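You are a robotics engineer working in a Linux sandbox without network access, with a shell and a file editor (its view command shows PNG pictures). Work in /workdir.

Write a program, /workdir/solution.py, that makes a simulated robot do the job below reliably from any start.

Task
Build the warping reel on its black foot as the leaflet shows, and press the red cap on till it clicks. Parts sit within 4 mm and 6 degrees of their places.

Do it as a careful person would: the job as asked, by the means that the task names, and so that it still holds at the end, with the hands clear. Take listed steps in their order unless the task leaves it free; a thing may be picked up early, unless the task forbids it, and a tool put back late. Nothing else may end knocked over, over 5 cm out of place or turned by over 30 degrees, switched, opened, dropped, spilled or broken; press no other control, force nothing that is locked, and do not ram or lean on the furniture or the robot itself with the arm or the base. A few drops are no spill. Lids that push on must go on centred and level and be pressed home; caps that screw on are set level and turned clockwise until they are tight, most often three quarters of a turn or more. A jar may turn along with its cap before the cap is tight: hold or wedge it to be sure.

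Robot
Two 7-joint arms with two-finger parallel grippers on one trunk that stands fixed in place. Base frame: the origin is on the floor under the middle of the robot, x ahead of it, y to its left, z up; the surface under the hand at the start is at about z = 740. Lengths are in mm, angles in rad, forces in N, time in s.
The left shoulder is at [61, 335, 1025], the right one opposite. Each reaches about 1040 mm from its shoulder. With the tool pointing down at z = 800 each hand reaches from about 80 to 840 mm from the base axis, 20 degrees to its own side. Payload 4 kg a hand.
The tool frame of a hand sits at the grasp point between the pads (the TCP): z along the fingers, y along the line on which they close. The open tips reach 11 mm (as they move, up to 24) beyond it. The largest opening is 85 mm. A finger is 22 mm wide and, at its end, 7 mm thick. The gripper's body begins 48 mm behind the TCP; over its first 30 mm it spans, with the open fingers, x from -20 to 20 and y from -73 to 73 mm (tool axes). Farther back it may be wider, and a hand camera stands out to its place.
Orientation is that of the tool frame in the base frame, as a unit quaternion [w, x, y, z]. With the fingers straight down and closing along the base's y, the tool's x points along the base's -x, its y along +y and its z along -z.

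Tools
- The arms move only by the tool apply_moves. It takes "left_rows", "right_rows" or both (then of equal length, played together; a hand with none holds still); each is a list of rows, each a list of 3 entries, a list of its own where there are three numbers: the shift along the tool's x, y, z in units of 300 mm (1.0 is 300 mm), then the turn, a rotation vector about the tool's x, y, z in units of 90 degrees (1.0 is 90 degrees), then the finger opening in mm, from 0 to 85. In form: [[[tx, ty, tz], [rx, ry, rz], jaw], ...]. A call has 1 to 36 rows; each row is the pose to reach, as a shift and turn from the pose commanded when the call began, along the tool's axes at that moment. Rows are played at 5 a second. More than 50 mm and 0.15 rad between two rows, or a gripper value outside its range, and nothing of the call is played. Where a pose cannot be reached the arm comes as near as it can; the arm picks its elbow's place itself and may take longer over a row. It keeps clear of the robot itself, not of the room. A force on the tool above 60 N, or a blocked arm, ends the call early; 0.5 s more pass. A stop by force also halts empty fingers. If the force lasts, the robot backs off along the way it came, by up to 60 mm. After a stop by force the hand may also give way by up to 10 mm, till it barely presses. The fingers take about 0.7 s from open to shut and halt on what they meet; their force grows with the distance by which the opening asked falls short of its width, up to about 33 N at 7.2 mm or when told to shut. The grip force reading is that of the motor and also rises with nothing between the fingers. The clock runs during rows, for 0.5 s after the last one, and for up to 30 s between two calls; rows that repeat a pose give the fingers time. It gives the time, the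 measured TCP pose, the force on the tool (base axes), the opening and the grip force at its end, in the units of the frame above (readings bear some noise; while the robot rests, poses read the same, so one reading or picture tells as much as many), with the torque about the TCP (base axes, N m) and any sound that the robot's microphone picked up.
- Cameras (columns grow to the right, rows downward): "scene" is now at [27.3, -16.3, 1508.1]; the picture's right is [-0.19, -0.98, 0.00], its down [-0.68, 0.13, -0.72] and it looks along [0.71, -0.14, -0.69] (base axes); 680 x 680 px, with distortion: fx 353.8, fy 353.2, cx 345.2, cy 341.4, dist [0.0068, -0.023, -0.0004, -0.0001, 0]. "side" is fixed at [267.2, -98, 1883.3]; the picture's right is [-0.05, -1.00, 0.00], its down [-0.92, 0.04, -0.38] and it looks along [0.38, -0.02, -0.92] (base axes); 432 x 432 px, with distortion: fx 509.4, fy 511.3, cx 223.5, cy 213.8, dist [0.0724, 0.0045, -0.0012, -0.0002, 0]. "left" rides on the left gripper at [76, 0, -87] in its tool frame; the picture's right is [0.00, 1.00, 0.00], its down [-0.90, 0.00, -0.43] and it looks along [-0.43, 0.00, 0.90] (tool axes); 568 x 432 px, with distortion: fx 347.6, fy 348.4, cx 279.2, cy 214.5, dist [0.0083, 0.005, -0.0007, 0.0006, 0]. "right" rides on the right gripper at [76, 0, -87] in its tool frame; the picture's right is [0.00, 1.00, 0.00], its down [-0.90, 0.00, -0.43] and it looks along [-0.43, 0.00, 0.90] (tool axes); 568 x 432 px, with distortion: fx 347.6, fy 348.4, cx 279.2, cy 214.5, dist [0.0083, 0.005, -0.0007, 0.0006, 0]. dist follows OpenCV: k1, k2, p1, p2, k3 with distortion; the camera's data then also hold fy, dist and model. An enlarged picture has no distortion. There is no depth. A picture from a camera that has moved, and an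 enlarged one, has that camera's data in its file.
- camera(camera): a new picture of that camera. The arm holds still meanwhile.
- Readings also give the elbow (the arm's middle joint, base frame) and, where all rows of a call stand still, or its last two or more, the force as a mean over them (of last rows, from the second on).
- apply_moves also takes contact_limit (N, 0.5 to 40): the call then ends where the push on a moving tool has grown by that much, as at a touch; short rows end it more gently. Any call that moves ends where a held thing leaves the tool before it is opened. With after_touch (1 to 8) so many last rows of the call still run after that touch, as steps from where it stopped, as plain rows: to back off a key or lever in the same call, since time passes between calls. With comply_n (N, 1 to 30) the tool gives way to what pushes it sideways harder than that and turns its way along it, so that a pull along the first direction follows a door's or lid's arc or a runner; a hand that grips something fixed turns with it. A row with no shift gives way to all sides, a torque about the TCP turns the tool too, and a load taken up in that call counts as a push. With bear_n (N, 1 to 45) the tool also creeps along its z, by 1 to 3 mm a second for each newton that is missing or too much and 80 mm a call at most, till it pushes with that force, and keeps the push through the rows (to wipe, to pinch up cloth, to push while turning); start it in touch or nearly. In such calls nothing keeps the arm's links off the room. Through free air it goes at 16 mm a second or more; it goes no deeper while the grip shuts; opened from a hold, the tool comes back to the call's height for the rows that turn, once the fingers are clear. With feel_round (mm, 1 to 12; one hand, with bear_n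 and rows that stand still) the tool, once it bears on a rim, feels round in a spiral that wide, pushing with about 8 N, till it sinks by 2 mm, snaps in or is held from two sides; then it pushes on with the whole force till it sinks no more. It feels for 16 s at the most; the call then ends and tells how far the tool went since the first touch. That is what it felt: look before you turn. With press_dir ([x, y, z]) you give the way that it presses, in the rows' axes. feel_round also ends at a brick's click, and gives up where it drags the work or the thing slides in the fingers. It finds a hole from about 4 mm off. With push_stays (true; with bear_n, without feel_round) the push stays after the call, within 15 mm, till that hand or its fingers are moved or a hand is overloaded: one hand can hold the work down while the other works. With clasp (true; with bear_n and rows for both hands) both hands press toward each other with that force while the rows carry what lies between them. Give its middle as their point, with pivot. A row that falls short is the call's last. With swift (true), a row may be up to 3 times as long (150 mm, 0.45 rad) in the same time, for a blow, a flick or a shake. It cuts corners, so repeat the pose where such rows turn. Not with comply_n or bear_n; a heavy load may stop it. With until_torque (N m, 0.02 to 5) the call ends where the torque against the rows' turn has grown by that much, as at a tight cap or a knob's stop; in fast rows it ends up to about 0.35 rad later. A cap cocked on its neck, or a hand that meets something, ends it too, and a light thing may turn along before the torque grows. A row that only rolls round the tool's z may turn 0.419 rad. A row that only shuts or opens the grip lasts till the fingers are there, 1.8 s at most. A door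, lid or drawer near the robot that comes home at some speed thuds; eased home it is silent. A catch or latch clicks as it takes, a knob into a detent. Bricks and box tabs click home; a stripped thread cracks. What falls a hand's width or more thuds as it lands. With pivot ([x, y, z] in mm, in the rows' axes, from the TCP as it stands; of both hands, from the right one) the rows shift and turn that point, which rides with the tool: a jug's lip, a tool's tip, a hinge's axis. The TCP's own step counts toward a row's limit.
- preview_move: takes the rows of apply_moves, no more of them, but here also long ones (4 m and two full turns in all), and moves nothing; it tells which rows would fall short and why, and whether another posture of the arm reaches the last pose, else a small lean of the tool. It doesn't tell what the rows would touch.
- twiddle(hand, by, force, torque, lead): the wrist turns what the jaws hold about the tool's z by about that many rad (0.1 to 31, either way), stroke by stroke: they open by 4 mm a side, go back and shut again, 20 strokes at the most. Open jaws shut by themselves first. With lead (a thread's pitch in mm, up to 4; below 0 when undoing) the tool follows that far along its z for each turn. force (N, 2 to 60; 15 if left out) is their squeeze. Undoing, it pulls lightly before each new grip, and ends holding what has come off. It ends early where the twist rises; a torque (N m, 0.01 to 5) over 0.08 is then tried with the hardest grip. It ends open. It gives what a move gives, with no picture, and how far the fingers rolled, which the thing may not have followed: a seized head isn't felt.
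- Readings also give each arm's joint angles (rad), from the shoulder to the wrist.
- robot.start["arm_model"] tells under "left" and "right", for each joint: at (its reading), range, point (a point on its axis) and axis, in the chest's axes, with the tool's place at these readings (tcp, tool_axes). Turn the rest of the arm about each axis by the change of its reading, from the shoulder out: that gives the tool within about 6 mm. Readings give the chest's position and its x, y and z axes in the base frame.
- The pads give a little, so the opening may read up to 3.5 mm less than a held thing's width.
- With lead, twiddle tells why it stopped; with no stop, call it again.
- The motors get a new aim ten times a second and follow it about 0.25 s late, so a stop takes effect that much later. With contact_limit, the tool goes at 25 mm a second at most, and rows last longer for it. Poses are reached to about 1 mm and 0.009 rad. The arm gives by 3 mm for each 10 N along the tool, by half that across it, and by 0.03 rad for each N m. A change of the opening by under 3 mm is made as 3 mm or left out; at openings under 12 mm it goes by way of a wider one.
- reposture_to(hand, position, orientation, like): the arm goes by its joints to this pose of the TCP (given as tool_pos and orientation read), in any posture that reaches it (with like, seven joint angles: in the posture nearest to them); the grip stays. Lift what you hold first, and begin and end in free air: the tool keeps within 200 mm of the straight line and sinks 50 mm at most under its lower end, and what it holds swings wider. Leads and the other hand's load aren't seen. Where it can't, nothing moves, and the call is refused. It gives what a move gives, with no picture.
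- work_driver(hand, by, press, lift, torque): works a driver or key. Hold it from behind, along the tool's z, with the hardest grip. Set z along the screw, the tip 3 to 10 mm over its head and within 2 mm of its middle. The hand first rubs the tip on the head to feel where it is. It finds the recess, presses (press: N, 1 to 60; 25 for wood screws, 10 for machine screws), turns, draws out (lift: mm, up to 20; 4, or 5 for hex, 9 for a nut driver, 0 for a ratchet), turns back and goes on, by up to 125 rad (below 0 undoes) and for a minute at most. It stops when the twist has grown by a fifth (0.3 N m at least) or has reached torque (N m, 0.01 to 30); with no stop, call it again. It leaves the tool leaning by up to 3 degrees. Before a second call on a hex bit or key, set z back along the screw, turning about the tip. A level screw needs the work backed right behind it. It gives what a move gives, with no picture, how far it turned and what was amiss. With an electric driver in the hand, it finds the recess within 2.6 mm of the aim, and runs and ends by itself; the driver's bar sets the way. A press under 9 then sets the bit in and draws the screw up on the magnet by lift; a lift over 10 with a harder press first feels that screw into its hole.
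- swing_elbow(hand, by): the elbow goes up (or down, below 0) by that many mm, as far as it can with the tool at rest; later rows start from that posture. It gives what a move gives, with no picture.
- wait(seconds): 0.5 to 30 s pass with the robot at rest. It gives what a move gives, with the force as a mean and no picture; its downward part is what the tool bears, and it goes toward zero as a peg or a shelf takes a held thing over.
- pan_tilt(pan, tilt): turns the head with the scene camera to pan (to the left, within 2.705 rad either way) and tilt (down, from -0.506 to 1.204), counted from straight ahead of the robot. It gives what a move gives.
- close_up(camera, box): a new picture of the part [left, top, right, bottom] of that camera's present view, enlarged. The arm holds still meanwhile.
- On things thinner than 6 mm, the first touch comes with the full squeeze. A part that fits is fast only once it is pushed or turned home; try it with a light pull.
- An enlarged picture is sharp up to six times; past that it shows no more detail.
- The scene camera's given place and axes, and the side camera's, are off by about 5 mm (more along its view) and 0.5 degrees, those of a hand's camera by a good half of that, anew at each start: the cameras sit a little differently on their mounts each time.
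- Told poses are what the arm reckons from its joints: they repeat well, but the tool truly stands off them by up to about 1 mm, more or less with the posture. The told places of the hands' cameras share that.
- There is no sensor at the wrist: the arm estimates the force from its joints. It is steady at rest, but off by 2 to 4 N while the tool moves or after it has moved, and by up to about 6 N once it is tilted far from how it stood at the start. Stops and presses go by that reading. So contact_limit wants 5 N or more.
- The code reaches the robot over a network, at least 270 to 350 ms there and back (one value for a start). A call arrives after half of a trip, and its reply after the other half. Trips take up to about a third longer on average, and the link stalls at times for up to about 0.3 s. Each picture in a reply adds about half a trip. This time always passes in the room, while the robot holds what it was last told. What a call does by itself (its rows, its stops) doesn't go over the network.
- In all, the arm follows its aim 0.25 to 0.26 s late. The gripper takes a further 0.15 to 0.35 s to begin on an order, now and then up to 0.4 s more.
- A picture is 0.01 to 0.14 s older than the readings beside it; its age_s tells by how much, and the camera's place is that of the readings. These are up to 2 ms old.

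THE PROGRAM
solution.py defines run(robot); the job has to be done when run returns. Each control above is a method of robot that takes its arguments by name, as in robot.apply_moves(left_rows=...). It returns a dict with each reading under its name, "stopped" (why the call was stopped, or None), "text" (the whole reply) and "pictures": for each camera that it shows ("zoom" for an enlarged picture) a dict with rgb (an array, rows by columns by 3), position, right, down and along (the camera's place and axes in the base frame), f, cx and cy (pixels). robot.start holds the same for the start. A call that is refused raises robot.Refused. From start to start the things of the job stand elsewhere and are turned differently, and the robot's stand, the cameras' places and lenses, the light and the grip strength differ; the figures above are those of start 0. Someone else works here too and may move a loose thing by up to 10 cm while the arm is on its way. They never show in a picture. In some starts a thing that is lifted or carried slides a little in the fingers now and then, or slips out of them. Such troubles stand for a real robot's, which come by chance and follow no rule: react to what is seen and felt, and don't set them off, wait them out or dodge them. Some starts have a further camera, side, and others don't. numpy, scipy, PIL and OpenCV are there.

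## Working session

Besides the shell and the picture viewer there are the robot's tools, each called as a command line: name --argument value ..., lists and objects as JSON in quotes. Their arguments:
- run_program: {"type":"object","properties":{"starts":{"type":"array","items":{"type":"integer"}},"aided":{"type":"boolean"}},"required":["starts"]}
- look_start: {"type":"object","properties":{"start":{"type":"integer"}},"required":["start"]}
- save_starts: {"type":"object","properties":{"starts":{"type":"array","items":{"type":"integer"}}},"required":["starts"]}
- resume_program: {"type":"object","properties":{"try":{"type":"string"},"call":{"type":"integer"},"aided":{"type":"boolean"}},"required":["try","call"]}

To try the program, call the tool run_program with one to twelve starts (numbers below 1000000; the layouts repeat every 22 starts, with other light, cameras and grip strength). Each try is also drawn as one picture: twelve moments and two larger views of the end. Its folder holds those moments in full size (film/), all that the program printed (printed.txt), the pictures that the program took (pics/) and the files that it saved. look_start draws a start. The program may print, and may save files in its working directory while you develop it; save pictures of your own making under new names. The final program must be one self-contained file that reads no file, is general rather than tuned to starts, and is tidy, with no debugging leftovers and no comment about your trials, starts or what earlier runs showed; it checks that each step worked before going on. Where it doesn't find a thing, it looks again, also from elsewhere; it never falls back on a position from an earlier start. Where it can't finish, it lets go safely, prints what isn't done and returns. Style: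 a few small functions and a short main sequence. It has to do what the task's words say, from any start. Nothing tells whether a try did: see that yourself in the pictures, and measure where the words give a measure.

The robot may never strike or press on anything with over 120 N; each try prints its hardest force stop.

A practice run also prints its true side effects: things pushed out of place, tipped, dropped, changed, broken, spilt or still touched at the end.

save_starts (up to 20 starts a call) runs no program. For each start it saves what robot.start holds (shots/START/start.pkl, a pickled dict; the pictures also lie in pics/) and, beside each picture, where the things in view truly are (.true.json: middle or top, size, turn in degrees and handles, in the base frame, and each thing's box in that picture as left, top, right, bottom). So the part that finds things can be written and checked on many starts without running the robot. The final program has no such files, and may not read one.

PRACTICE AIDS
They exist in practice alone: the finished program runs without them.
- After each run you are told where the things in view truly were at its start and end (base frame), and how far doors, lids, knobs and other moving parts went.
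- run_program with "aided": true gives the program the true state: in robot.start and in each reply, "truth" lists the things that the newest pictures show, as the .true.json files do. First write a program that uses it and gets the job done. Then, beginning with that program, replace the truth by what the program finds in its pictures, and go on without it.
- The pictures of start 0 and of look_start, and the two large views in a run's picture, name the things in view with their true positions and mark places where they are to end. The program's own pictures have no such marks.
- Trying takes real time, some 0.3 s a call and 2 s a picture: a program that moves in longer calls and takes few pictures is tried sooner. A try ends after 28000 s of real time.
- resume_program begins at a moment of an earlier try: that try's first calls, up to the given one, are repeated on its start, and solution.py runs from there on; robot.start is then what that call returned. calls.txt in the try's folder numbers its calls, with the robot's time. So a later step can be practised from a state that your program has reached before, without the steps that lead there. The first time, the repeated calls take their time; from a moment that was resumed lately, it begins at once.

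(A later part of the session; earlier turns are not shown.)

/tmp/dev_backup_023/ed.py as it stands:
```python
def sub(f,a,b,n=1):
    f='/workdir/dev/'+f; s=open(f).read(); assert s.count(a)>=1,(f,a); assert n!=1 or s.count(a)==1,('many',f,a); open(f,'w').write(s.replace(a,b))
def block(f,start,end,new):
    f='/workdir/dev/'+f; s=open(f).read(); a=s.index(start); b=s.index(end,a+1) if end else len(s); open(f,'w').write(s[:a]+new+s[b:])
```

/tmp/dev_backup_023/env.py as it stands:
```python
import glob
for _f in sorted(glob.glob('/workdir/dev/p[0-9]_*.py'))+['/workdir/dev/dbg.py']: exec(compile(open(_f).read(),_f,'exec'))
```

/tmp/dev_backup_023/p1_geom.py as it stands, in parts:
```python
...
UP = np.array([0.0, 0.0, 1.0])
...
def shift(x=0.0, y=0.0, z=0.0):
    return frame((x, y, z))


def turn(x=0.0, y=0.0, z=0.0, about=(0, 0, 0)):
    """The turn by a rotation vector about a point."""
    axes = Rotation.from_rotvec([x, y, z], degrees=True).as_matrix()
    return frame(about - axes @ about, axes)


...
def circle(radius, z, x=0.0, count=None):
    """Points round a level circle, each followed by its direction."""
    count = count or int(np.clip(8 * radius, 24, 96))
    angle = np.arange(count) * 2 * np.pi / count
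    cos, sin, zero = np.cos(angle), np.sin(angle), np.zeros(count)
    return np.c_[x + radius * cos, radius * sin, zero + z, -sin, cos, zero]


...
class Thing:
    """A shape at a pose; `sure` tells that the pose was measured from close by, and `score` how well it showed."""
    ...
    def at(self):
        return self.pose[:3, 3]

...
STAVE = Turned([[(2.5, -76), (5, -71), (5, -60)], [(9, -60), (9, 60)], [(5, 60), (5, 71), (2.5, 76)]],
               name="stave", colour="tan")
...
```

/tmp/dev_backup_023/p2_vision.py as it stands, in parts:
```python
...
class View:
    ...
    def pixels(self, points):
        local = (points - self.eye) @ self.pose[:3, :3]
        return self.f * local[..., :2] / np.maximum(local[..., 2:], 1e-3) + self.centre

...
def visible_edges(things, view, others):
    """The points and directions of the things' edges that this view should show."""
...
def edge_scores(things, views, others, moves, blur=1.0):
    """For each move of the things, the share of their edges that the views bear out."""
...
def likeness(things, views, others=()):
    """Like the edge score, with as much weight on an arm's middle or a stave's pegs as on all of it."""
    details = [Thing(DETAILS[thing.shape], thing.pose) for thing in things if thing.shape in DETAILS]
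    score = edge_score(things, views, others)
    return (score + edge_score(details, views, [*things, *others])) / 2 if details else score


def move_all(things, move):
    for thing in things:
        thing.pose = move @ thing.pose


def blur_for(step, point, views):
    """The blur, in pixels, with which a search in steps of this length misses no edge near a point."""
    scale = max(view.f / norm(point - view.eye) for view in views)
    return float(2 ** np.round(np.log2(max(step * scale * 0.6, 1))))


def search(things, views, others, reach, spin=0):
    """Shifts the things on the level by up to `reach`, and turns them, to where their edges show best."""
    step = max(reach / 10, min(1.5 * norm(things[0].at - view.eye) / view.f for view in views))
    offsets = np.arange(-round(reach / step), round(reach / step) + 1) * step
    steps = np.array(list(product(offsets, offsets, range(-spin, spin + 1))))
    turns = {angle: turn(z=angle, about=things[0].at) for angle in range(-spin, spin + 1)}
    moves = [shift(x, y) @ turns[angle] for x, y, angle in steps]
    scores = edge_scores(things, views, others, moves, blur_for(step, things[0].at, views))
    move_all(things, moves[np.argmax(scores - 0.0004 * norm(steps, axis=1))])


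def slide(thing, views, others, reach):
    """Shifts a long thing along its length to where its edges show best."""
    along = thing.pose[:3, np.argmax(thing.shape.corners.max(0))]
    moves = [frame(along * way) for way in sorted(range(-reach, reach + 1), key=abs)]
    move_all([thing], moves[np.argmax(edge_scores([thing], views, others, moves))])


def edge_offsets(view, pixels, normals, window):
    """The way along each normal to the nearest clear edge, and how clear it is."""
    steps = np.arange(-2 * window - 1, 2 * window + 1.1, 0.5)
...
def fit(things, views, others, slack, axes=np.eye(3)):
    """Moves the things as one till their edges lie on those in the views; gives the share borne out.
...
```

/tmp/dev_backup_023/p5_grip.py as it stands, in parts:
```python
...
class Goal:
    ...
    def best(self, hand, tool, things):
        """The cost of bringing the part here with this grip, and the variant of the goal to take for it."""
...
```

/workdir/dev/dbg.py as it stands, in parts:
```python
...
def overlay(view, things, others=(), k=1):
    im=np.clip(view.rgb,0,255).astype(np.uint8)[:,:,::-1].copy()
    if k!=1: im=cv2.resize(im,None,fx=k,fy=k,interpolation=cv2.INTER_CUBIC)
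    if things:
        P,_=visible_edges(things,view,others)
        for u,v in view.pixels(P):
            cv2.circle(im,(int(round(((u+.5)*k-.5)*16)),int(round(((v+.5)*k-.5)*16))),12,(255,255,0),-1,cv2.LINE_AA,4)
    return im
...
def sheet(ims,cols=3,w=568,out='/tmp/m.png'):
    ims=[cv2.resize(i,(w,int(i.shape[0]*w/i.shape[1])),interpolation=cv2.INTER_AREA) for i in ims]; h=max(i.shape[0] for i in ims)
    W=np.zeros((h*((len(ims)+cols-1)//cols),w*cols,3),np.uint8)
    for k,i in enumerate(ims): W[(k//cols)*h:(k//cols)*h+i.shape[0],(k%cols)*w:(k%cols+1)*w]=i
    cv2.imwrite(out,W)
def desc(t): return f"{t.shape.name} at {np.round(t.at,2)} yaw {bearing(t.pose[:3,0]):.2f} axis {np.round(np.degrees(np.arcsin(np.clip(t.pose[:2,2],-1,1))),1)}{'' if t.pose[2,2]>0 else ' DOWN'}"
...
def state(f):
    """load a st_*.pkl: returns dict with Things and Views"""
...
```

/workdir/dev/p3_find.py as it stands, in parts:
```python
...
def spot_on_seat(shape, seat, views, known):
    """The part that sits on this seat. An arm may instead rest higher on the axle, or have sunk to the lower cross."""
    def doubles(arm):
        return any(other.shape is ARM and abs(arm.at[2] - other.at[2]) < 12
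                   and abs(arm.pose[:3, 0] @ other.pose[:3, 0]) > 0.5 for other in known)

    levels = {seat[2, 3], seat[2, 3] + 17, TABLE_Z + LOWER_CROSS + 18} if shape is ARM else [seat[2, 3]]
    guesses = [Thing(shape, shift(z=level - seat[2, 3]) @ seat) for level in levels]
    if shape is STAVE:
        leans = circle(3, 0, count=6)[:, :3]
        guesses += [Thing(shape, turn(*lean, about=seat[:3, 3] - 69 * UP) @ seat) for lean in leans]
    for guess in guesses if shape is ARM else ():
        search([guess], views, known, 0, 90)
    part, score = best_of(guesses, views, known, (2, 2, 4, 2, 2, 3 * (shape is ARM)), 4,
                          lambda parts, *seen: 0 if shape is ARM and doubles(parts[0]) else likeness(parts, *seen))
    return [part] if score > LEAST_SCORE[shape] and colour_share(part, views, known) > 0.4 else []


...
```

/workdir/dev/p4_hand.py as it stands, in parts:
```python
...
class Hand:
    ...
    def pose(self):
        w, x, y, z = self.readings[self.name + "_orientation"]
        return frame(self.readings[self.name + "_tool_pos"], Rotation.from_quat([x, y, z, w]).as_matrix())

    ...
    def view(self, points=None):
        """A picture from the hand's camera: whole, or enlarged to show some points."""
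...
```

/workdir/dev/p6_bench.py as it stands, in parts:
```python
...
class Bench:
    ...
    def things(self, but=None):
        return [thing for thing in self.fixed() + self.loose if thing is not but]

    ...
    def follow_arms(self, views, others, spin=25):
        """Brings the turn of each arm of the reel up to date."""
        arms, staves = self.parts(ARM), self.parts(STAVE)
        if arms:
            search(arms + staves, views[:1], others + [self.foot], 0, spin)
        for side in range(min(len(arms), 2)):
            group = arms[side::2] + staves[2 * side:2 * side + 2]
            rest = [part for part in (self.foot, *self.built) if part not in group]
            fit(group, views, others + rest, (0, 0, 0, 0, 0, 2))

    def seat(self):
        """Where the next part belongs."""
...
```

```bash
cd /workdir/dev; python3 - <<'E'
from ed import *
# finer turns where only the turn is sought
block('p2_vision.py','def search(things','def slide(','''def search(things, views, others, reach, spin=0):
    """Shifts the things on the level by up to `reach`, and turns them, to where their edges show best."""
    step = max(reach / 10, min(1.5 * norm(things[0].at - view.eye) / view.f for view in views))
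    offsets = np.arange(-round(reach / step), round(reach / step) + 1) * step
    turns = {angle: turn(z=angle, about=things[0].at) for angle in np.arange(-spin, spin + 0.1, 1 if reach else 0.5)}
    steps = np.array(list(product(offsets, offsets, turns)))
    moves = [shift(x, y) @ turns[angle] for x, y, angle in steps]
    scores = edge_scores(things, views, others, moves, blur_for(step, things[0].at, views))
    move_all(things, moves[np.argmax(scores - 0.0004 * norm(steps, axis=1))])


def sway(stave, views, others):
    """Leans a standing stave about its lower peg to where its edges show best."""
    leans = sorted(product(np.arange(-14, 14.1, 0.7), repeat=2), key=norm)[:1200]
    moves = [turn(*lean, about=stave.at - 63 * UP) for lean in leans]
    scores = edge_scores([stave], views, others, moves, blur_for(1.7, stave.at, views))
    move_all([stave], moves[np.argmax(scores)])


''')
sub('p3_find.py','''        leans = circle(3, 0, count=6)[:, :3]
        guesses += [Thing(shape, turn(*lean, about=seat[:3, 3] - 69 * UP) @ seat) for lean in leans]
''','''        guesses.append(Thing(shape, seat))
        sway(guesses[-1], views, known)
''')
sub('p6_bench.py','''            rest = [part for part in (self.foot, *self.built) if part not in group]
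            fit(group, views, others + rest, (0, 0, 0, 0, 0, 2))
''','''            rest = others + [part for part in (self.foot, *self.built) if part not in group]
            search(group, views, rest, 0, 3)
            fit(group, views, rest, (0, 0, 0, 0, 0, 1))
''')
E
cd /workdir; cat > /tmp/t4.py <<'E'
exec(open('/workdir/dev/env.py').read())
import sys,time
ims=[]
for f in sys.argv[1:]:
    s=state(f); st=[t for t in s['built'] if t.shape is STAVE]; vs=s['views']; print(f,[os.path.basename(v.file) for v in vs]); shown=[]
    for t in st:
        others=[o for o in s['fixed'] if o is not t]
        up=Thing(STAVE,t.pose); search([up],vs,others,2); su=fit([up],vs,others,(1,1,0.5,0.5,0.5,0))
        ln=Thing(STAVE,t.pose); t0=time.time(); sway(ln,vs,others); dt=time.time()-t0; sl=fit([ln],vs,others,(1,1,0.5,2,2,0))
        sp=spot_on_seat(STAVE,t.pose,vs,others)
        print('  ',np.round(t.at[:2]),'n',[len(visible_edges([t],v,others)[0]) for v in vs],'upright %.2f/%.2f'%(su,likeness([up],vs,others)),'lean',np.round(np.degrees(ln.pose[:2,2]),1),'%.2f/%.2f'%(sl,likeness([ln],vs,others)),'spot',sp and desc(sp[0]),round(dt,2)); shown.append(ln)
    for v in vs:
        im=overlay(v,shown,[o for o in s['fixed'] if o not in st],2)
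        if len(vs)==1:
            c=(v.pixels(s['foot'].at+100*UP)*2).astype(int); im=im[max(c[1]-220,0):c[1]+220,max(c[0]-260,0):c[0]+260]
        ims.append(im)
sheet(ims,3,520)
E
python3 /tmp/t4.py runs/024_start19/st_236_scan_ARM.pkl runs/024_start19/st_240_scan_ARM.pkl runs/024_start14/st_312_scan_ARM.pkl runs/024_start32/st_276_scan_ARM.pkl runs/023_start10/st_231_scan_ARM.pkl
```

```text
runs/024_start19/st_236_scan_ARM.pkl ['276_zoom.json']
   [ 761. -130.] n [305] upright 0.61/0.60 lean [-0.1 -0.6] 0.63/0.60 spot stave at [ 762.6  -128.55  851.64] yaw 20.52 axis [-1.8 -1.4] 0.04
   [611.  47.] n [307] upright 0.70/0.63 lean [-0.   0.1] 0.70/0.61 spot stave at [613.61  45.84 851.58] yaw 35.37 axis [-0.3 -0. ] 0.04
   [775.  29.] n [305] upright 0.44/0.36 lean [-9.5  1.4] 0.58/0.55 spot stave at [765.05  31.15 850.81] yaw 33.79 axis [-9.3  1.2] 0.04
   [ 595. -114.] n [306] upright 0.72/0.64 lean [-0.3  0.1] 0.73/0.64 spot stave at [ 596.25 -113.04  852.78] yaw 33.89 axis [-0.5  0.1] 0.04
runs/024_start19/st_240_scan_ARM.pkl ['279_right.json', '281_right.json']
   [ 761. -130.] n [315, 309] upright 0.66/0.63 lean [0.2 0.4] 0.66/0.63 spot stave at [ 758.82 -130.08  852.85] yaw 20.55 axis [0.2 0.4] 0.07
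   [611.  47.] n [310, 311] upright 0.72/0.61 lean [-0.1  0.1] 0.72/0.61 spot stave at [611.64  46.15 852.85] yaw 35.36 axis [-0.  0.] 0.07
   [775.  29.] n [311, 312] upright 0.31/0.26 lean [-10.    1.8] 0.64/0.56 spot stave at [763.04  31.28 853.47] yaw 33.82 axis [-10.2   1.5] 0.07
   [ 595. -114.] n [50, 136] upright 0.66/0.57 lean [ 2.1 -0.2] 0.78/0.64 spot stave at [ 593.83 -113.37  853.  ] yaw 33.91 axis [ 2.1 -0. ] 0.05
runs/024_start14/st_312_scan_ARM.pkl ['356_zoom.json']
   [ 707. -233.] n [127] upright 0.62/0.31 lean [-11.5   5.2] 0.43/0.39 spot [] 0.04
   [674.  -3.] n [127] upright 0.67/0.34 lean [-0.1 -1.9] 0.63/0.32 spot [] 0.04
   [ 806. -103.] n [56] upright 0.77/0.39 lean [-2.8 -0.4] 0.58/0.29 spot [] 0.03
   [ 576. -135.] n [126] upright 0.73/0.36 lean [-2.6  0.7] 0.71/0.35 spot [] 0.04
runs/024_start32/st_276_scan_ARM.pkl ['318_zoom.json']
   [ 613. -261.] n [124] upright 0.75/0.37 lean [-2.4  1.1] 0.72/0.36 spot [] 0.04
   [584. -32.] n [126] upright 0.71/0.36 lean [-1.3 -0.2] 0.67/0.34 spot [] 0.04
   [ 711. -132.] n [37] upright 0.83/0.42 lean [-0.2 -0.4] 0.83/0.42 spot [] 0.02
   [ 483. -161.] n [124] upright 0.75/0.37 lean [ 2.4 -1.3] 0.75/0.38 spot [] 0.04
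runs/023_start10/st_231_scan_ARM.pkl ['271_zoom.json']
   [ 611. -261.] n [306] upright 0.20/0.16 lean [-1.2 -8.1] 0.39/0.40 spot [] 0.04
   [585. -30.] n [306] upright 0.49/0.40 lean [ 9.9 -0.4] 0.57/0.47 spot [] 0.04
   [ 713. -135.] n [306] upright 0.57/0.57 lean [0.1 1.3] 0.61/0.59 spot stave at [ 713.38 -134.05  851.79] yaw 29.92 axis [-0.1  1.3] 0.04
   [ 482. -157.] n [310] upright 0.77/0.70 lean [-0.1  1.5] 0.78/0.71 spot stave at [ 483.31 -155.49  853.14] yaw 75.29 axis [-0.3  1.5] 0.04
```

View /tmp/m.png

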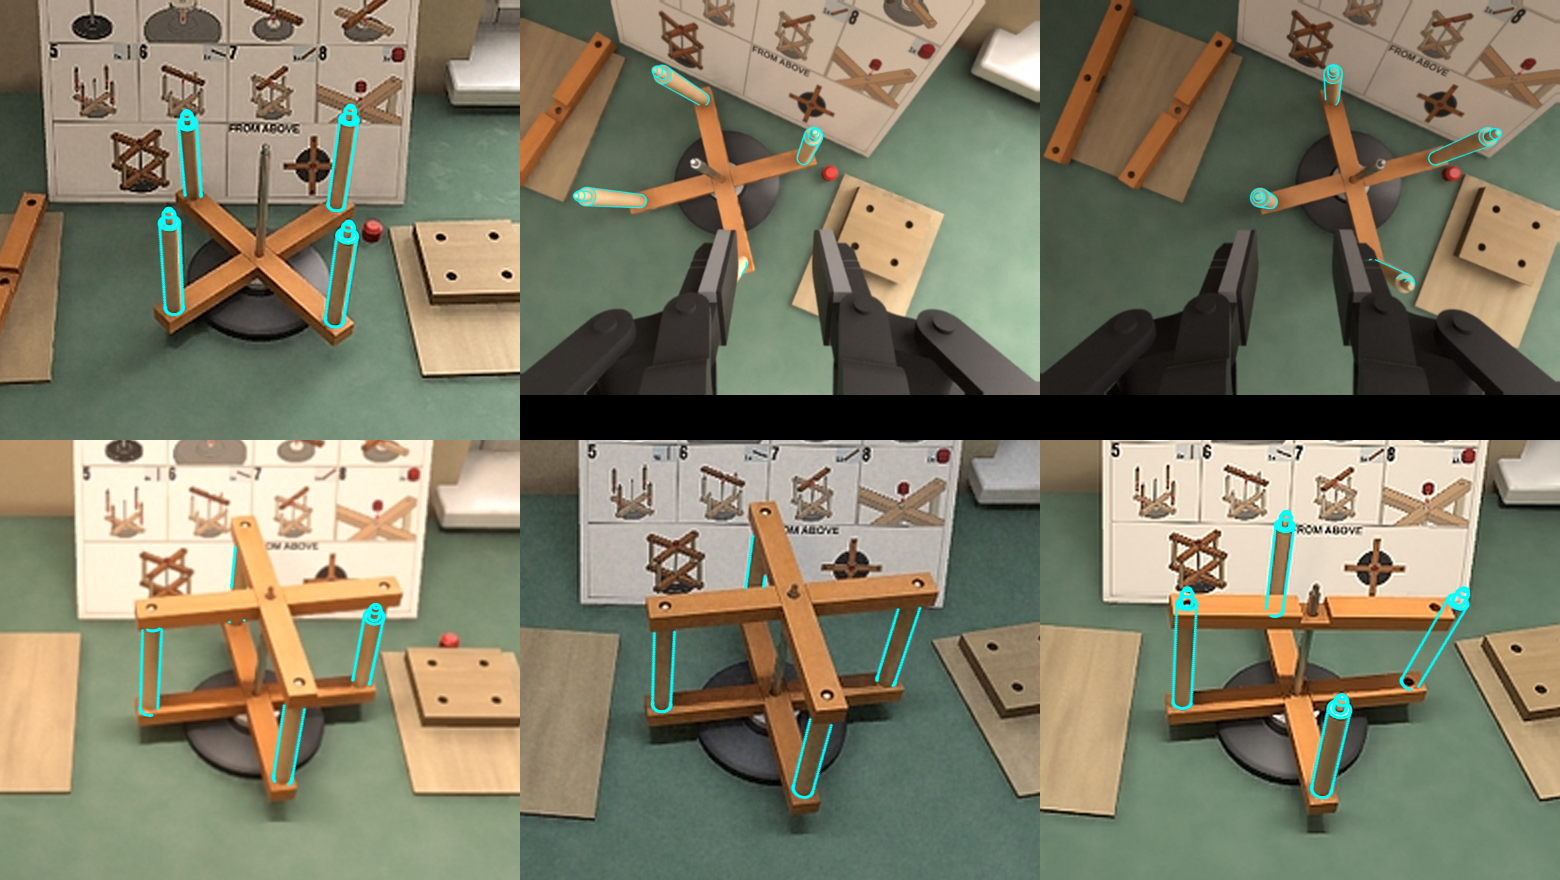

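```bash
cd /workdir/dev; wc -l p*.py footer.py; cat p1_geom.py p2_vision.py
```

```text
   290 p1_geom.py
   256 p2_vision.py
   265 p3_find.py
   315 p4_hand.py
   125 p5_grip.py
   263 p6_bench.py
   311 p7_job.py
     8 pic.py
   146 footer.py
  1979 total
"""Builds the warping reel: ring, lower cross, four staves, upper cross, cap.

Every part is found by its colour and measured by fitting its edges to pictures of a hand camera.
Just before it goes on, the held part and its seat are measured in the same picture.
Lengths are in mm, angles in degrees; a pose is a 4 x 4 matrix in the base frame.
"""
from contextlib import suppress
from functools import cached_property, lru_cache, partial
from itertools import accumulate, chain, islice, product

import cv2
import numpy as np
from numpy.linalg import inv, norm
from scipy.optimize import least_squares
from scipy.spatial import ConvexHull, KDTree
from scipy.spatial.transform import Rotation

TABLE_Z = 740.0
UP = np.array([0.0, 0.0, 1.0])


# ---------------------------------------------------------------- poses

def frame(at=(0, 0, 0), axes=np.eye(3)):
    pose = np.eye(4)
    pose[:3, :3], pose[:3, 3] = axes, at
    return pose


def shift(x=0.0, y=0.0, z=0.0):
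    return frame((x, y, z))


def turn(x=0.0, y=0.0, z=0.0, about=(0, 0, 0)):
    """The turn by a rotation vector about a point."""
    axes = Rotation.from_rotvec([x, y, z], degrees=True).as_matrix()
    return frame(about - axes @ about, axes)


def turn_of(pose):
    return Rotation.from_matrix(pose[:3, :3]).as_rotvec(degrees=True)


def carry(pose, points):
    return np.asarray(points, float) @ pose[:3, :3].T + pose[:3, 3]


def unit(vectors):
    return vectors / np.maximum(norm(vectors, axis=-1, keepdims=True), 1e-9)


def bearing(vector):
    return np.degrees(np.arctan2(vector[1], vector[0]))


def angle_between(a, b):
    return np.degrees(np.arccos(np.clip(unit(a) @ unit(b), -1, 1)))


def wrapped(angle, period=360.0):
    return (angle + period / 2) % period - period / 2


def between(start, end, share):
    """The pose that lies this share of the straight way from one pose to another."""
    axes = start[:3, :3] @ turn(*(share * turn_of(inv(start) @ end)))[:3, :3]
    return frame(start[:3, 3] + share * (end[:3, 3] - start[:3, 3]), axes)


def span(start, end):
    """How far apart two poses are, with each degree of turn counted as 3 mm."""
    way = inv(start) @ end
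    return norm(way[:3, 3]) + 3 * norm(turn_of(way))


def heading_of(tool):
    """The side of the tool that the camera is on."""
    return bearing(tool[:3, 1]) + 90


def aside(tool, swing, way, rise=0.0):
    """The tool's pose, raised and shifted on the level at an angle to its heading."""
    return frame(carry(turn(z=heading_of(tool) + swing), (way, 0, rise))) @ tool


def pointing(heading, tilt):
    """Tool axes with the fingers tilted from straight down toward a heading, and the camera on top."""
    return turn(z=heading) @ turn(y=-tilt) @ turn(x=180)


# ---------------------------------------------------------------- shapes

def line(start, end, spacing):
    """Points along a line, each followed by its direction."""
    start, end = np.asarray(start, float), np.asarray(end, float)
    count = max(int(round(norm(end - start) / spacing)), 1)
    points = start + np.outer((np.arange(count) + 0.5) / count, end - start)
    return np.hstack([points, np.tile(unit(end - start), (count, 1))])


def circle(radius, z, x=0.0, count=None):
    """Points round a level circle, each followed by its direction."""
    count = count or int(np.clip(8 * radius, 24, 96))
    angle = np.arange(count) * 2 * np.pi / count
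    cos, sin, zero = np.cos(angle), np.sin(angle), np.zeros(count)
    return np.c_[x + radius * cos, radius * sin, zero + z, -sin, cos, zero]


def box(xs, ys, zs):
    return np.array(list(product(xs, ys, zs)), float)


def ball(centre, radius):
    return centre + radius * np.vstack([np.eye(3), -np.eye(3)])


def prism_edges(outline, half_width, spacing):
    """The edges of an outline in x and z that is drawn out along y."""
    edges = [line((x, -half_width, z), (x, half_width, z), spacing / 1.5) for x, z in outline]
    for (x0, z0), (x1, z1), y in zip(outline * 2, (outline[1:] + outline[:1]) * 2,
                                     np.repeat([-half_width, half_width], len(outline))):
        edges.append(line((x0, y, z0), (x1, y, z1), spacing))
    return np.vstack(edges)


class Shape:
    """A solid made of convex pieces, each given by its corners, with the edges that show in a picture."""

    def __init__(self, pieces, edges=np.empty((0, 6)), name="", colour=""):
        self.pieces, self.sharp_edges, self.name, self.colour = pieces, edges, name, colour
        self.hulls = [ConvexHull(piece) for piece in pieces]
        self.planes = [np.unique(hull.equations.round(4), axis=0) for hull in self.hulls]
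        self.corners = np.vstack(pieces)

    @cached_property
    def skin(self):
        """Points on the surface, close enough together to test for collisions."""
        points = [self.corners]
        for hull in self.hulls:
            ends = {tuple(sorted((face[k], face[k - 1]))) for face in hull.simplices for k in range(3)}
            points += [line(hull.points[a], hull.points[b], 8)[:, :3] for a, b in ends]
        points = np.vstack(points)
        cells = np.unique(np.floor(points / 5), axis=0, return_index=True)[1]
        return np.vstack([self.corners, points[cells]])

    def edges(self, eye):
        return self.sharp_edges

    def gap(self, points):
        """How far each point is outside the solid, or somewhat less."""
        return np.min([(points @ planes[:, :3].T + planes[:, 3]).max(1) for planes in self.planes], axis=0)

    def hides(self, points, eye, swell):
        """Which points lie behind the solid, swollen by a margin, as seen from the eye."""
        hidden = np.zeros(len(points), bool)
        for planes in self.planes:
            outside = points @ planes[:, :3].T + planes[:, 3] - swell
            slope = (eye - points) @ planes[:, :3].T
            crossing = -outside / np.where(np.abs(slope) < 1e-9, 1e-9, slope)
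            enter = np.where(slope < 0, crossing, 0).max(1)
            leave = np.where(slope >= 0, crossing, 0.85).min(1)
            hidden |= np.maximum(enter, 0) < np.minimum(leave, 0.85)
        return hidden


class Turned(Shape):
    """A solid of revolution about z, given as convex sections, each a list of (radius, z)."""

    def __init__(self, sections, bores=(), name="", colour=""):
        self.sections = sections
        pieces = [np.vstack([circle(r, z, count=20)[:, :3] for r, z in section]) for section in sections]
        rims = sorted({rim for section in sections for rim in section} | set(bores))
        super().__init__(pieces, np.vstack([circle(r, z) for r, z in rims]), name, colour)

    def edges(self, eye):
        """The rims, and the outlines of the walls as seen from the eye."""
        edges = [self.sharp_edges]
        for section in self.sections:
            for (r0, z0), (r1, z1) in zip(section, section[1:]):
                cos = (r0 + (r1 - r0) * (eye[2] - z0) / (z1 - z0)) / max(norm(eye[:2]), 1e-6)
                for side in (-1, 1) if abs(cos) < 1 else ():
                    angle = np.arctan2(eye[1], eye[0]) + side * np.arccos(cos)
                    x, y = np.cos(angle), np.sin(angle)
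                    spacing = 2.5 if z1 - z0 > 30 else 1.0
                    edges.append(line((r0 * x, r0 * y, z0), (r1 * x, r1 * y, z1), spacing))
        return np.vstack(edges)


class Thing:
    """A shape at a pose; `sure` tells that the pose was measured from close by, and `score` how well it showed."""

    def __init__(self, shape, pose):
        self.shape, self.pose, self.sure, self.score = shape, pose, False, 1.0

    @property
    def at(self):
        return self.pose[:3, 3]

    def gap(self, points):
        """The least distance of these points from the thing, up to 30 mm."""
        local = carry(inv(self.pose), points)
        corners = self.shape.corners
        near = local[((local > corners.min(0) - 30) & (local < corners.max(0) + 30)).all(1)]
        return min(self.shape.gap(near).min(), 30.0) if len(near) else 30.0

    def clearance(self, others):
        skin = carry(self.pose, self.shape.skin)
        gaps = [other.gap(skin) for other in others]
        gaps += [self.gap(carry(other.pose, other.shape.skin)) for other, gap in zip(others, gaps) if gap < 30]
        return min(gaps, default=30.0)

    def corners(self):
        return carry(self.pose, self.shape.corners)

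    def lowest(self):
        return self.corners()[:, 2].min()

    def surroundings(self, margin):
        return np.vstack([self.corners() + step for step in ball(0, margin)])

    def hides(self, points, eye, swell):
        back = inv(self.pose)
        return self.shape.hides(carry(back, points), carry(back, eye), swell)


# ---------------------------------------------------------------- the parts of the kit and the hand

HOLE_X, NOTCH_X = 116.0, 13.7
BOSS_TOP, AXLE_TOP = 26.0, 202.0
LOWER_CROSS, UPPER_CROSS, CAP_LEVEL = BOSS_TOP + 17, BOSS_TOP + 155, AXLE_TOP - 1

FOOT = Turned([[(76, 0), (78, 13), (31, 19)], [(31, 19), (27, BOSS_TOP)],
               [(5, BOSS_TOP), (5, 190.5), (4, 191.5)], [(3, 191.5), (3, 200), (2, AXLE_TOP)]],
              name="foot", colour="grey")
FOOT_RIM = circle(78, 13)[:, :3]
RING = Turned([[(26.9, -4), (26.9, 4)]], [(5.3, -4), (5.3, 4)], "bearing ring", "white")
STAVE = Turned([[(2.5, -76), (5, -71), (5, -60)], [(9, -60), (9, 60)], [(5, 60), (5, 71), (2.5, 76)]],
               name="stave", colour="tan")
CAP = Turned([[(11, -9), (11, 4.6), (6.8, 9)]], [(3.3, -9)], "cap", "red")
ARM = Shape([box((-130, -NOTCH_X), (-13, 13), (-9, 9)), box((NOTCH_X, 130), (-13, 13), (-9, 9)),
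             box((-20, 20), (-13, 13), (-9, 0))],
            np.vstack([prism_edges([(-130, -9), (130, -9), (130, 9), (NOTCH_X, 9), (NOTCH_X, 0), (-NOTCH_X, 0),
                                    (-NOTCH_X, 9), (-130, 9)], 13, 3)]
                      + [circle(5.6, z, x) for x, top in ((-HOLE_X, 9), (0, 0), (HOLE_X, 9)) for z in (-9, top)]),
            "cross arm", "orange")
ARM_MIDDLE = Shape(ARM.pieces, ARM.sharp_edges[np.abs(ARM.sharp_edges[:, 0]) < 15])
ARM_END = Shape([box((-40, 14), (-13, 13), (-9, 9))],
                ARM.sharp_edges[ARM.sharp_edges[:, 0] > HOLE_X - 25] - (HOLE_X, 0, 0, 0, 0, 0))
DETAILS = {ARM: ARM_MIDDLE, STAVE: Turned(STAVE.sections[::2])}
AXLE_TIP = Turned([[(5, 188), *FOOT.sections[2][1:]], FOOT.sections[3]])
RACK = Shape([box((-105, 105), (-80, 80), (0, 6)), box((-15, 93), (-55, 55), (6, 24))],
             np.vstack([prism_edges([(-105, 0), (105, 0), (105, 6), (-105, 6)], 80, 5),
                        prism_edges([(-15, 6), (93, 6), (93, 24), (-15, 24)], 55, 5)]), "rack", "tan")
RACK_HOLES = [(x, y, 84.0) for x in (10, 68) for y in (-30, 30)]
LEAFLET = Shape([np.vstack([box((0, 193), (-210, 210), (0,)), box((94, 99), (-210, 210), (265,))])],
                prism_edges([(0, 0), (96, 265)], 210, 8))

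CAMERA_MOUNT = shift(76, 0, -87) @ turn(y=-25.5) @ turn(z=90)
UPPER_ARM, FOREARM, WRIST_BEHIND = 420.8, 314.3, 309.5


def tip_reach(opening):
    """How far the finger tips, which move on an arc, reach beyond the TCP."""
    return 23.0 + 57.15 * (np.sqrt(1 - (opening / 114.3 - 0.103) ** 2) - 0.995)


@lru_cache
def finger_tips(opening):
    tip, half = tip_reach(opening), opening / 2
    return Shape([box((-11, 11), (half, half + 7.5), (tip - 38, tip)) * (1, side, 1) for side in (-1, 1)])


@lru_cache
def hand_body(opening):
    """The hand without its finger tips: links, body, cameras and wrist."""
    tip, half = tip_reach(opening), opening / 2
    link = np.vstack([box((-14, 14), (half + 1, half + 10), (tip - 35,)),
                      box((-14, 14), (half + 1, half + 32), (tip - 48, tip - 57)),
                      box((-20, 20), (5, 62 + opening / 9), (-64, -92))])
    barrel = [np.vstack([circle(r, z, count=10)[:, :3] for z in zs])
              for r, zs in ((42, (-90, -150)), (46, (-150, -260)), (62, (-260, -365)))]
    return Shape([link, link * (1, -1, 1), box((-20, 20), (-25, 25), (-90, -48)), *barrel,
                  carry(CAMERA_MOUNT, box((-20, 20), (-14, 14), (-27, 0))), box((30, 78), (-8, 8), (-130, -100)),
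                  box((30, 86), (-48, 48), (-170, -135)), box((-55, -30), (-18, 18), (-120, -76))])


def hand_at(pose, opening):
    return [Thing(finger_tips(round(opening)), pose), Thing(hand_body(round(opening)), pose)]


# ---------------------------------------------------------------- pictures

HUES = {"green": (-0.17, 0.19), "grey": (0.03, 0.03), "tan": (0.19, 0.33), "orange": (0.45, 0.58),
        "red": (0.80, 0.12)}


class View:
    """A picture without distortion, with its camera's pose and the hand that shows in it."""

    def __init__(self, picture, correction=np.eye(4), hand=()):
        self.f, self.centre, self.hand = picture["f"], np.array([picture["cx"], picture["cy"]]) - 0.5, list(hand)
        self.rgb = np.ascontiguousarray(picture["rgb"]).astype(np.float32)
        if "dist" in picture:
            lens = np.array([[self.f, 0, self.centre[0]], [0, picture["fy"], self.centre[1]], [0, 0, 1]])
            ideal = lens.copy()
            ideal[1, 1] = self.f
            maps = cv2.initUndistortRectifyMap(lens, np.array(picture["dist"]), None, ideal,
                                               self.rgb.shape[1::-1], cv2.CV_32FC1)
            self.rgb = cv2.remap(self.rgb, *maps, cv2.INTER_LINEAR, borderMode=cv2.BORDER_REPLICATE)
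        axes = Rotation.from_matrix(np.c_[picture["right"], picture["down"], picture["along"]]).as_matrix()
        self.pose = frame(picture["position"], axes) @ correction
        self.eye, self.slopes = self.pose[:3, 3], {}
        self.table = np.ones(self.rgb.shape[:2], np.float32)

    def keep_to(self, corners):
        """Marks the pixels that show the table, given its corners."""
        grid = np.dstack(np.meshgrid(*(np.arange(size) for size in self.table.shape[::-1])))
        places, planes = self.on_level(grid[::4, ::4], TABLE_Z)[..., :2], ConvexHull(corners[:, :2]).equations
        inside = (places @ planes[:, :2].T + planes[:, 2]).max(2) < 0
        self.table = cv2.resize(inside.astype(np.float32), self.table.shape[::-1], interpolation=cv2.INTER_NEAREST)
        return self

    def pixels(self, points):
        local = (points - self.eye) @ self.pose[:3, :3]
        return self.f * local[..., :2] / np.maximum(local[..., 2:], 1e-3) + self.centre

    def rays(self, pixels):
        flat = (np.asarray(pixels, float) - self.centre) / self.f
        return unit(np.concatenate([flat, np.ones_like(flat[..., :1])], -1) @ self.pose[:3, :3].T)

    def on_level(self, pixels, z):
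        rays = self.rays(pixels)
        return self.eye + rays * (z - self.eye[2]) / np.minimum(rays[..., 2:], -1e-3)

    def shows(self, points, things=()):
        """Which points are in the picture, and hidden neither by these things nor by the hand."""
        pixels = self.pixels(points)
        shown = ((pixels > 4) & (pixels < np.array(self.rgb.shape[1::-1]) - 5)).all(1)
        for thing, swell in [(thing, -0.15) for thing in things] + [(thing, 0.8) for thing in self.hand]:
            shown[shown] = ~thing.hides(points[shown], self.eye, swell)
        return shown

    @staticmethod
    def sample(image, pixels):
        grid = pixels.astype(np.float32).reshape(len(pixels), -1, 2)
        return cv2.remap(image, grid, None, cv2.INTER_LINEAR).reshape(pixels.shape[:-1] + image.shape[2:])

    def contrast(self, pixels, normals, blur):
        """How sharply the colour changes along each normal, for the brightness there."""
        if blur not in self.slopes:
            soft = cv2.GaussianBlur(self.rgb, (0, 0), blur)
            dx, dy = (cv2.Sobel(soft, -1, *order, scale=blur / 8) for order in ((1, 0), (0, 1)))
            light = cv2.GaussianBlur(soft.mean(2), (0, 0), 3 * blur)[..., None] + 40
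            self.slopes[blur] = np.dstack([(dx * dx).sum(2), (dx * dy).sum(2), (dy * dy).sum(2)]) / light ** 2
        xx, xy, yy = np.moveaxis(self.sample(self.slopes[blur], pixels), -1, 0)
        x, y = normals[..., 0], normals[..., 1]
        across = np.sqrt(np.maximum(xx * x * x + 2 * xy * x * y + yy * y * y, 0))
        along = np.sqrt(np.maximum(xx * y * y - 2 * xy * x * y + yy * x * x, 0))
        return np.maximum(across - along, 0)

    @cached_property
    def colours(self):
        """A mask for each colour of the kit, with the table's green as the measure of the light."""
        logs = np.log(cv2.GaussianBlur(self.rgb, (0, 0), 1.0) + 4)
        hue, light = -np.diff(logs, axis=2), logs.mean(2)
        nearest = np.argmin([norm(hue - value, axis=2) for value in HUES.values()], axis=0)
        table = (nearest == 0) & (light > 3.8)
        table_light = np.log(110)
        if table.mean() > 0.03:
            hue, table_light = hue - 0.6 * (np.median(hue[table], 0) - HUES["green"]), np.median(light[table])
            nearest = np.argmin([norm(hue - value, axis=2) for value in HUES.values()], axis=0)
        masks = {name: nearest == k for k, name in enumerate(HUES)}
        wood = masks["wood"] = masks["tan"] | masks["orange"]
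        reddish = (hue[..., 0] > 0.285) | ((logs[..., 0] > np.log(252)) & (hue[..., 1] > 0.285))
        masks["tan"], masks["orange"] = wood & ~reddish, wood & reddish
        masks["white"] = (norm(hue - (0.03, 0.04), axis=2) < 0.16) & (light > min(table_light + 0.35, 5.3))
        masks["grey"] &= ~masks["white"]
        return {name: mask.astype(np.float32) for name, mask in masks.items()}


# ---------------------------------------------------------------- fitting shapes to pictures

def visible_edges(things, view, others):
    """The points and directions of the things' edges that this view should show."""
    edges = []
    for thing in things:
        own = thing.shape.edges(carry(inv(thing.pose), view.eye))
        edges.append(np.hstack([carry(thing.pose, own[:, :3]), own[:, 3:] @ thing.pose[:3, :3].T]))
    edges = np.vstack(edges)
    edges = edges[view.shows(edges[:, :3], [*things, *others])]
    return edges[:, :3], edges[:, 3:]


def project_edges(view, points, directions):
    pixels = view.pixels(points)
    along = unit(view.pixels(points + 0.2 * directions) - pixels)
    return pixels, along[..., ::-1] * (1, -1)


def edge_scores(things, views, others, moves, blur=1.0):
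    """For each move of the things, the share of their edges that the views bear out."""
    moves, total, count = np.array(moves), 0.0, 0
    for view in views:
        points, directions = visible_edges(things, view, others)
        if len(points):
            thin = slice(None, None, 1 + len(points) * len(moves) // 300000)
            axes = moves[:, :3, :3].transpose(0, 2, 1)
            pixels, normals = project_edges(view, points[thin] @ axes + moves[:, None, :3, 3], directions[thin] @ axes)
            contrast = view.contrast(pixels, normals, blur)
            total += (contrast / (contrast + 0.02)).mean(1) * len(points)
            count += len(points)
    return np.zeros(len(moves)) + total / max(count, 40)


def edge_score(things, views, others=()):
    return edge_scores(things, views, others, [np.eye(4)])[0]


def likeness(things, views, others=()):
    """Like the edge score, with as much weight on an arm's middle or a stave's pegs as on all of it."""
    details = [Thing(DETAILS[thing.shape], thing.pose) for thing in things if thing.shape in DETAILS]
    score = edge_score(things, views, others)
    return (score + edge_score(details, views, [*things, *others])) / 2 if details else score


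def move_all(things, move):
    for thing in things:
        thing.pose = move @ thing.pose


def blur_for(step, point, views):
    """The blur, in pixels, with which a search in steps of this length misses no edge near a point."""
    scale = max(view.f / norm(point - view.eye) for view in views)
    return float(2 ** np.round(np.log2(max(step * scale * 0.6, 1))))


def search(things, views, others, reach, spin=0):
    """Shifts the things on the level by up to `reach`, and turns them, to where their edges show best."""
    step = max(reach / 10, min(1.5 * norm(things[0].at - view.eye) / view.f for view in views))
    offsets = np.arange(-round(reach / step), round(reach / step) + 1) * step
    turns = {angle: turn(z=angle, about=things[0].at) for angle in np.arange(-spin, spin + 0.1, 1 if reach else 0.5)}
    steps = np.array(list(product(offsets, offsets, turns)))
    moves = [shift(x, y) @ turns[angle] for x, y, angle in steps]
    scores = edge_scores(things, views, others, moves, blur_for(step, things[0].at, views))
    move_all(things, moves[np.argmax(scores - 0.0004 * norm(steps, axis=1))])


def sway(stave, views, others):
    """Leans a standing stave about its lower peg to where its edges show best."""
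    leans = sorted(product(np.arange(-14, 14.1, 0.7), repeat=2), key=norm)[:1200]
    moves = [turn(*lean, about=stave.at - 63 * UP) for lean in leans]
    scores = edge_scores([stave], views, others, moves, blur_for(1.7, stave.at, views))
    move_all([stave], moves[np.argmax(scores)])


def slide(thing, views, others, reach):
    """Shifts a long thing along its length to where its edges show best."""
    along = thing.pose[:3, np.argmax(thing.shape.corners.max(0))]
    moves = [frame(along * way) for way in sorted(range(-reach, reach + 1), key=abs)]
    move_all([thing], moves[np.argmax(edge_scores([thing], views, others, moves))])


def edge_offsets(view, pixels, normals, window):
    """The way along each normal to the nearest clear edge, and how clear it is."""
    steps = np.arange(-2 * window - 1, 2 * window + 1.1, 0.5)
    contrast = view.contrast(pixels[:, None] + steps[:, None] * normals[:, None], normals[:, None], 1.0)
    before, middle, after = contrast[:, :-4], contrast[:, 2:-2], contrast[:, 4:]
    peak = (middle >= contrast[:, 1:-3]) & (middle > contrast[:, 3:-1])
    clear = peak * middle ** 2 / (middle ** 2 + 0.02 ** 2)
    rows, best = np.arange(len(pixels)), np.argmax(clear * np.exp(-0.5 * (steps[2:-2] / window) ** 2), axis=1)
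    before, middle, after = before[rows, best], middle[rows, best], after[rows, best]
    fine = np.clip(0.5 * (after - before) / np.maximum(2 * middle - before - after, 1e-6), -0.5, 0.5)
    return steps[2:-2][best] + fine, clear[rows, best]


def uncontested(pixels, normals, offsets):
    """Which edge points have found an edge that no other edge of the shape lies clearly nearer to."""
    found = pixels + offsets[:, None] * normals
    near = KDTree(pixels).query(found, 6)[1]
    rivals = np.abs(((found[:, None] - pixels[near]) * normals[near]).sum(2))
    alike = np.abs((normals[near] * normals[:, None]).sum(2)) > 0.9
    return ~(alike & (rivals < np.abs(offsets)[:, None] - 1)).any(1)


def fit(things, views, others, slack, axes=np.eye(3)):
    """Moves the things as one till their edges lie on those in the views; gives the share borne out.

    `slack` tells how far their pose may be off: along the three axes, and about them.
    """
    both, moved = np.kron(np.eye(2), axes), np.zeros(6)
    stiffness = both @ np.diag(np.maximum(slack, 1e-3) ** -2) @ both.T
    for window in (5, 4, 3, 2, 1.5, 1.5):
        pivot, rows, offsets, weights = things[0].at.copy(), [], [], []
        for view in views:
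            points, directions = visible_edges(things, view, others)
            if len(points) < 6:
                continue
            pixels, normals = project_edges(view, points, directions)
            offset, clear = edge_offsets(view, pixels, normals, window)
            slope = np.stack([((view.pixels(points + 0.1 * axis) - pixels) * normals).sum(1) * 10
                              for axis in np.eye(3)], axis=1)
            rows.append(np.hstack([slope, np.radians(np.cross(points - pivot, slope))]))
            offsets.append(offset)
            weights.append(clear * uncontested(pixels, normals, offset) * min(1.0, 100 / len(points)))
        if not rows:
            return 0.0
        rows, offsets, weights, step = np.vstack(rows), np.hstack(offsets), np.hstack(weights), np.zeros(6)
        for spread in (window, window * 0.7, window * 0.5, window * 0.5):
            weighted = rows.T * weights / (1 + ((offsets - rows @ step) / spread) ** 2) ** 2
            step = np.linalg.solve(weighted @ rows + stiffness, weighted @ offsets - stiffness @ moved)
        move_all(things, shift(*step[:3]) @ turn(*step[3:], about=pivot))
        moved += step
    return edge_score(things, views, others)


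def refit(thing, views, others, reach, slack, least):
    """Looks for a thing close to its pose, and moves it there if the views bear it out well enough."""
    seen = Thing(thing.shape, thing.pose)
    search([seen], views, others, reach)
    fit([seen], views, others, slack)
    found = likeness([seen], views, others) > least
    if found:
        thing.pose = seen.pose
    return found


def best_of(guesses, views, others, slack, reach, judge=likeness, axes=np.eye(3)):
    """Fits each guess, and gives the one that the views bear out best, with its score."""
    for guess in guesses:
        search([guess], views, others, reach)
        fit([guess], views, others, slack, axes)
    scores = [judge([guess], views, others) for guess in guesses]
    return guesses[np.argmax(scores)], max(scores)


def colour_share(thing, views, others):
    """The share of the thing's place in the views that has its colour."""
    core = np.vstack([line(piece.mean(0), corner, 3)[:-1, :3] for piece in thing.shape.pieces for corner in piece])
    core, found, colour = carry(thing.pose, core), [], "wood" if thing.shape in (ARM, STAVE) else thing.shape.colour
    for view in views:
        shown = core[view.shows(core, others)]
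        if len(shown):
            found += list(view.sample(view.colours[colour], view.pixels(shown)))
    return np.mean(found) if len(found) > 10 else 0.0
```

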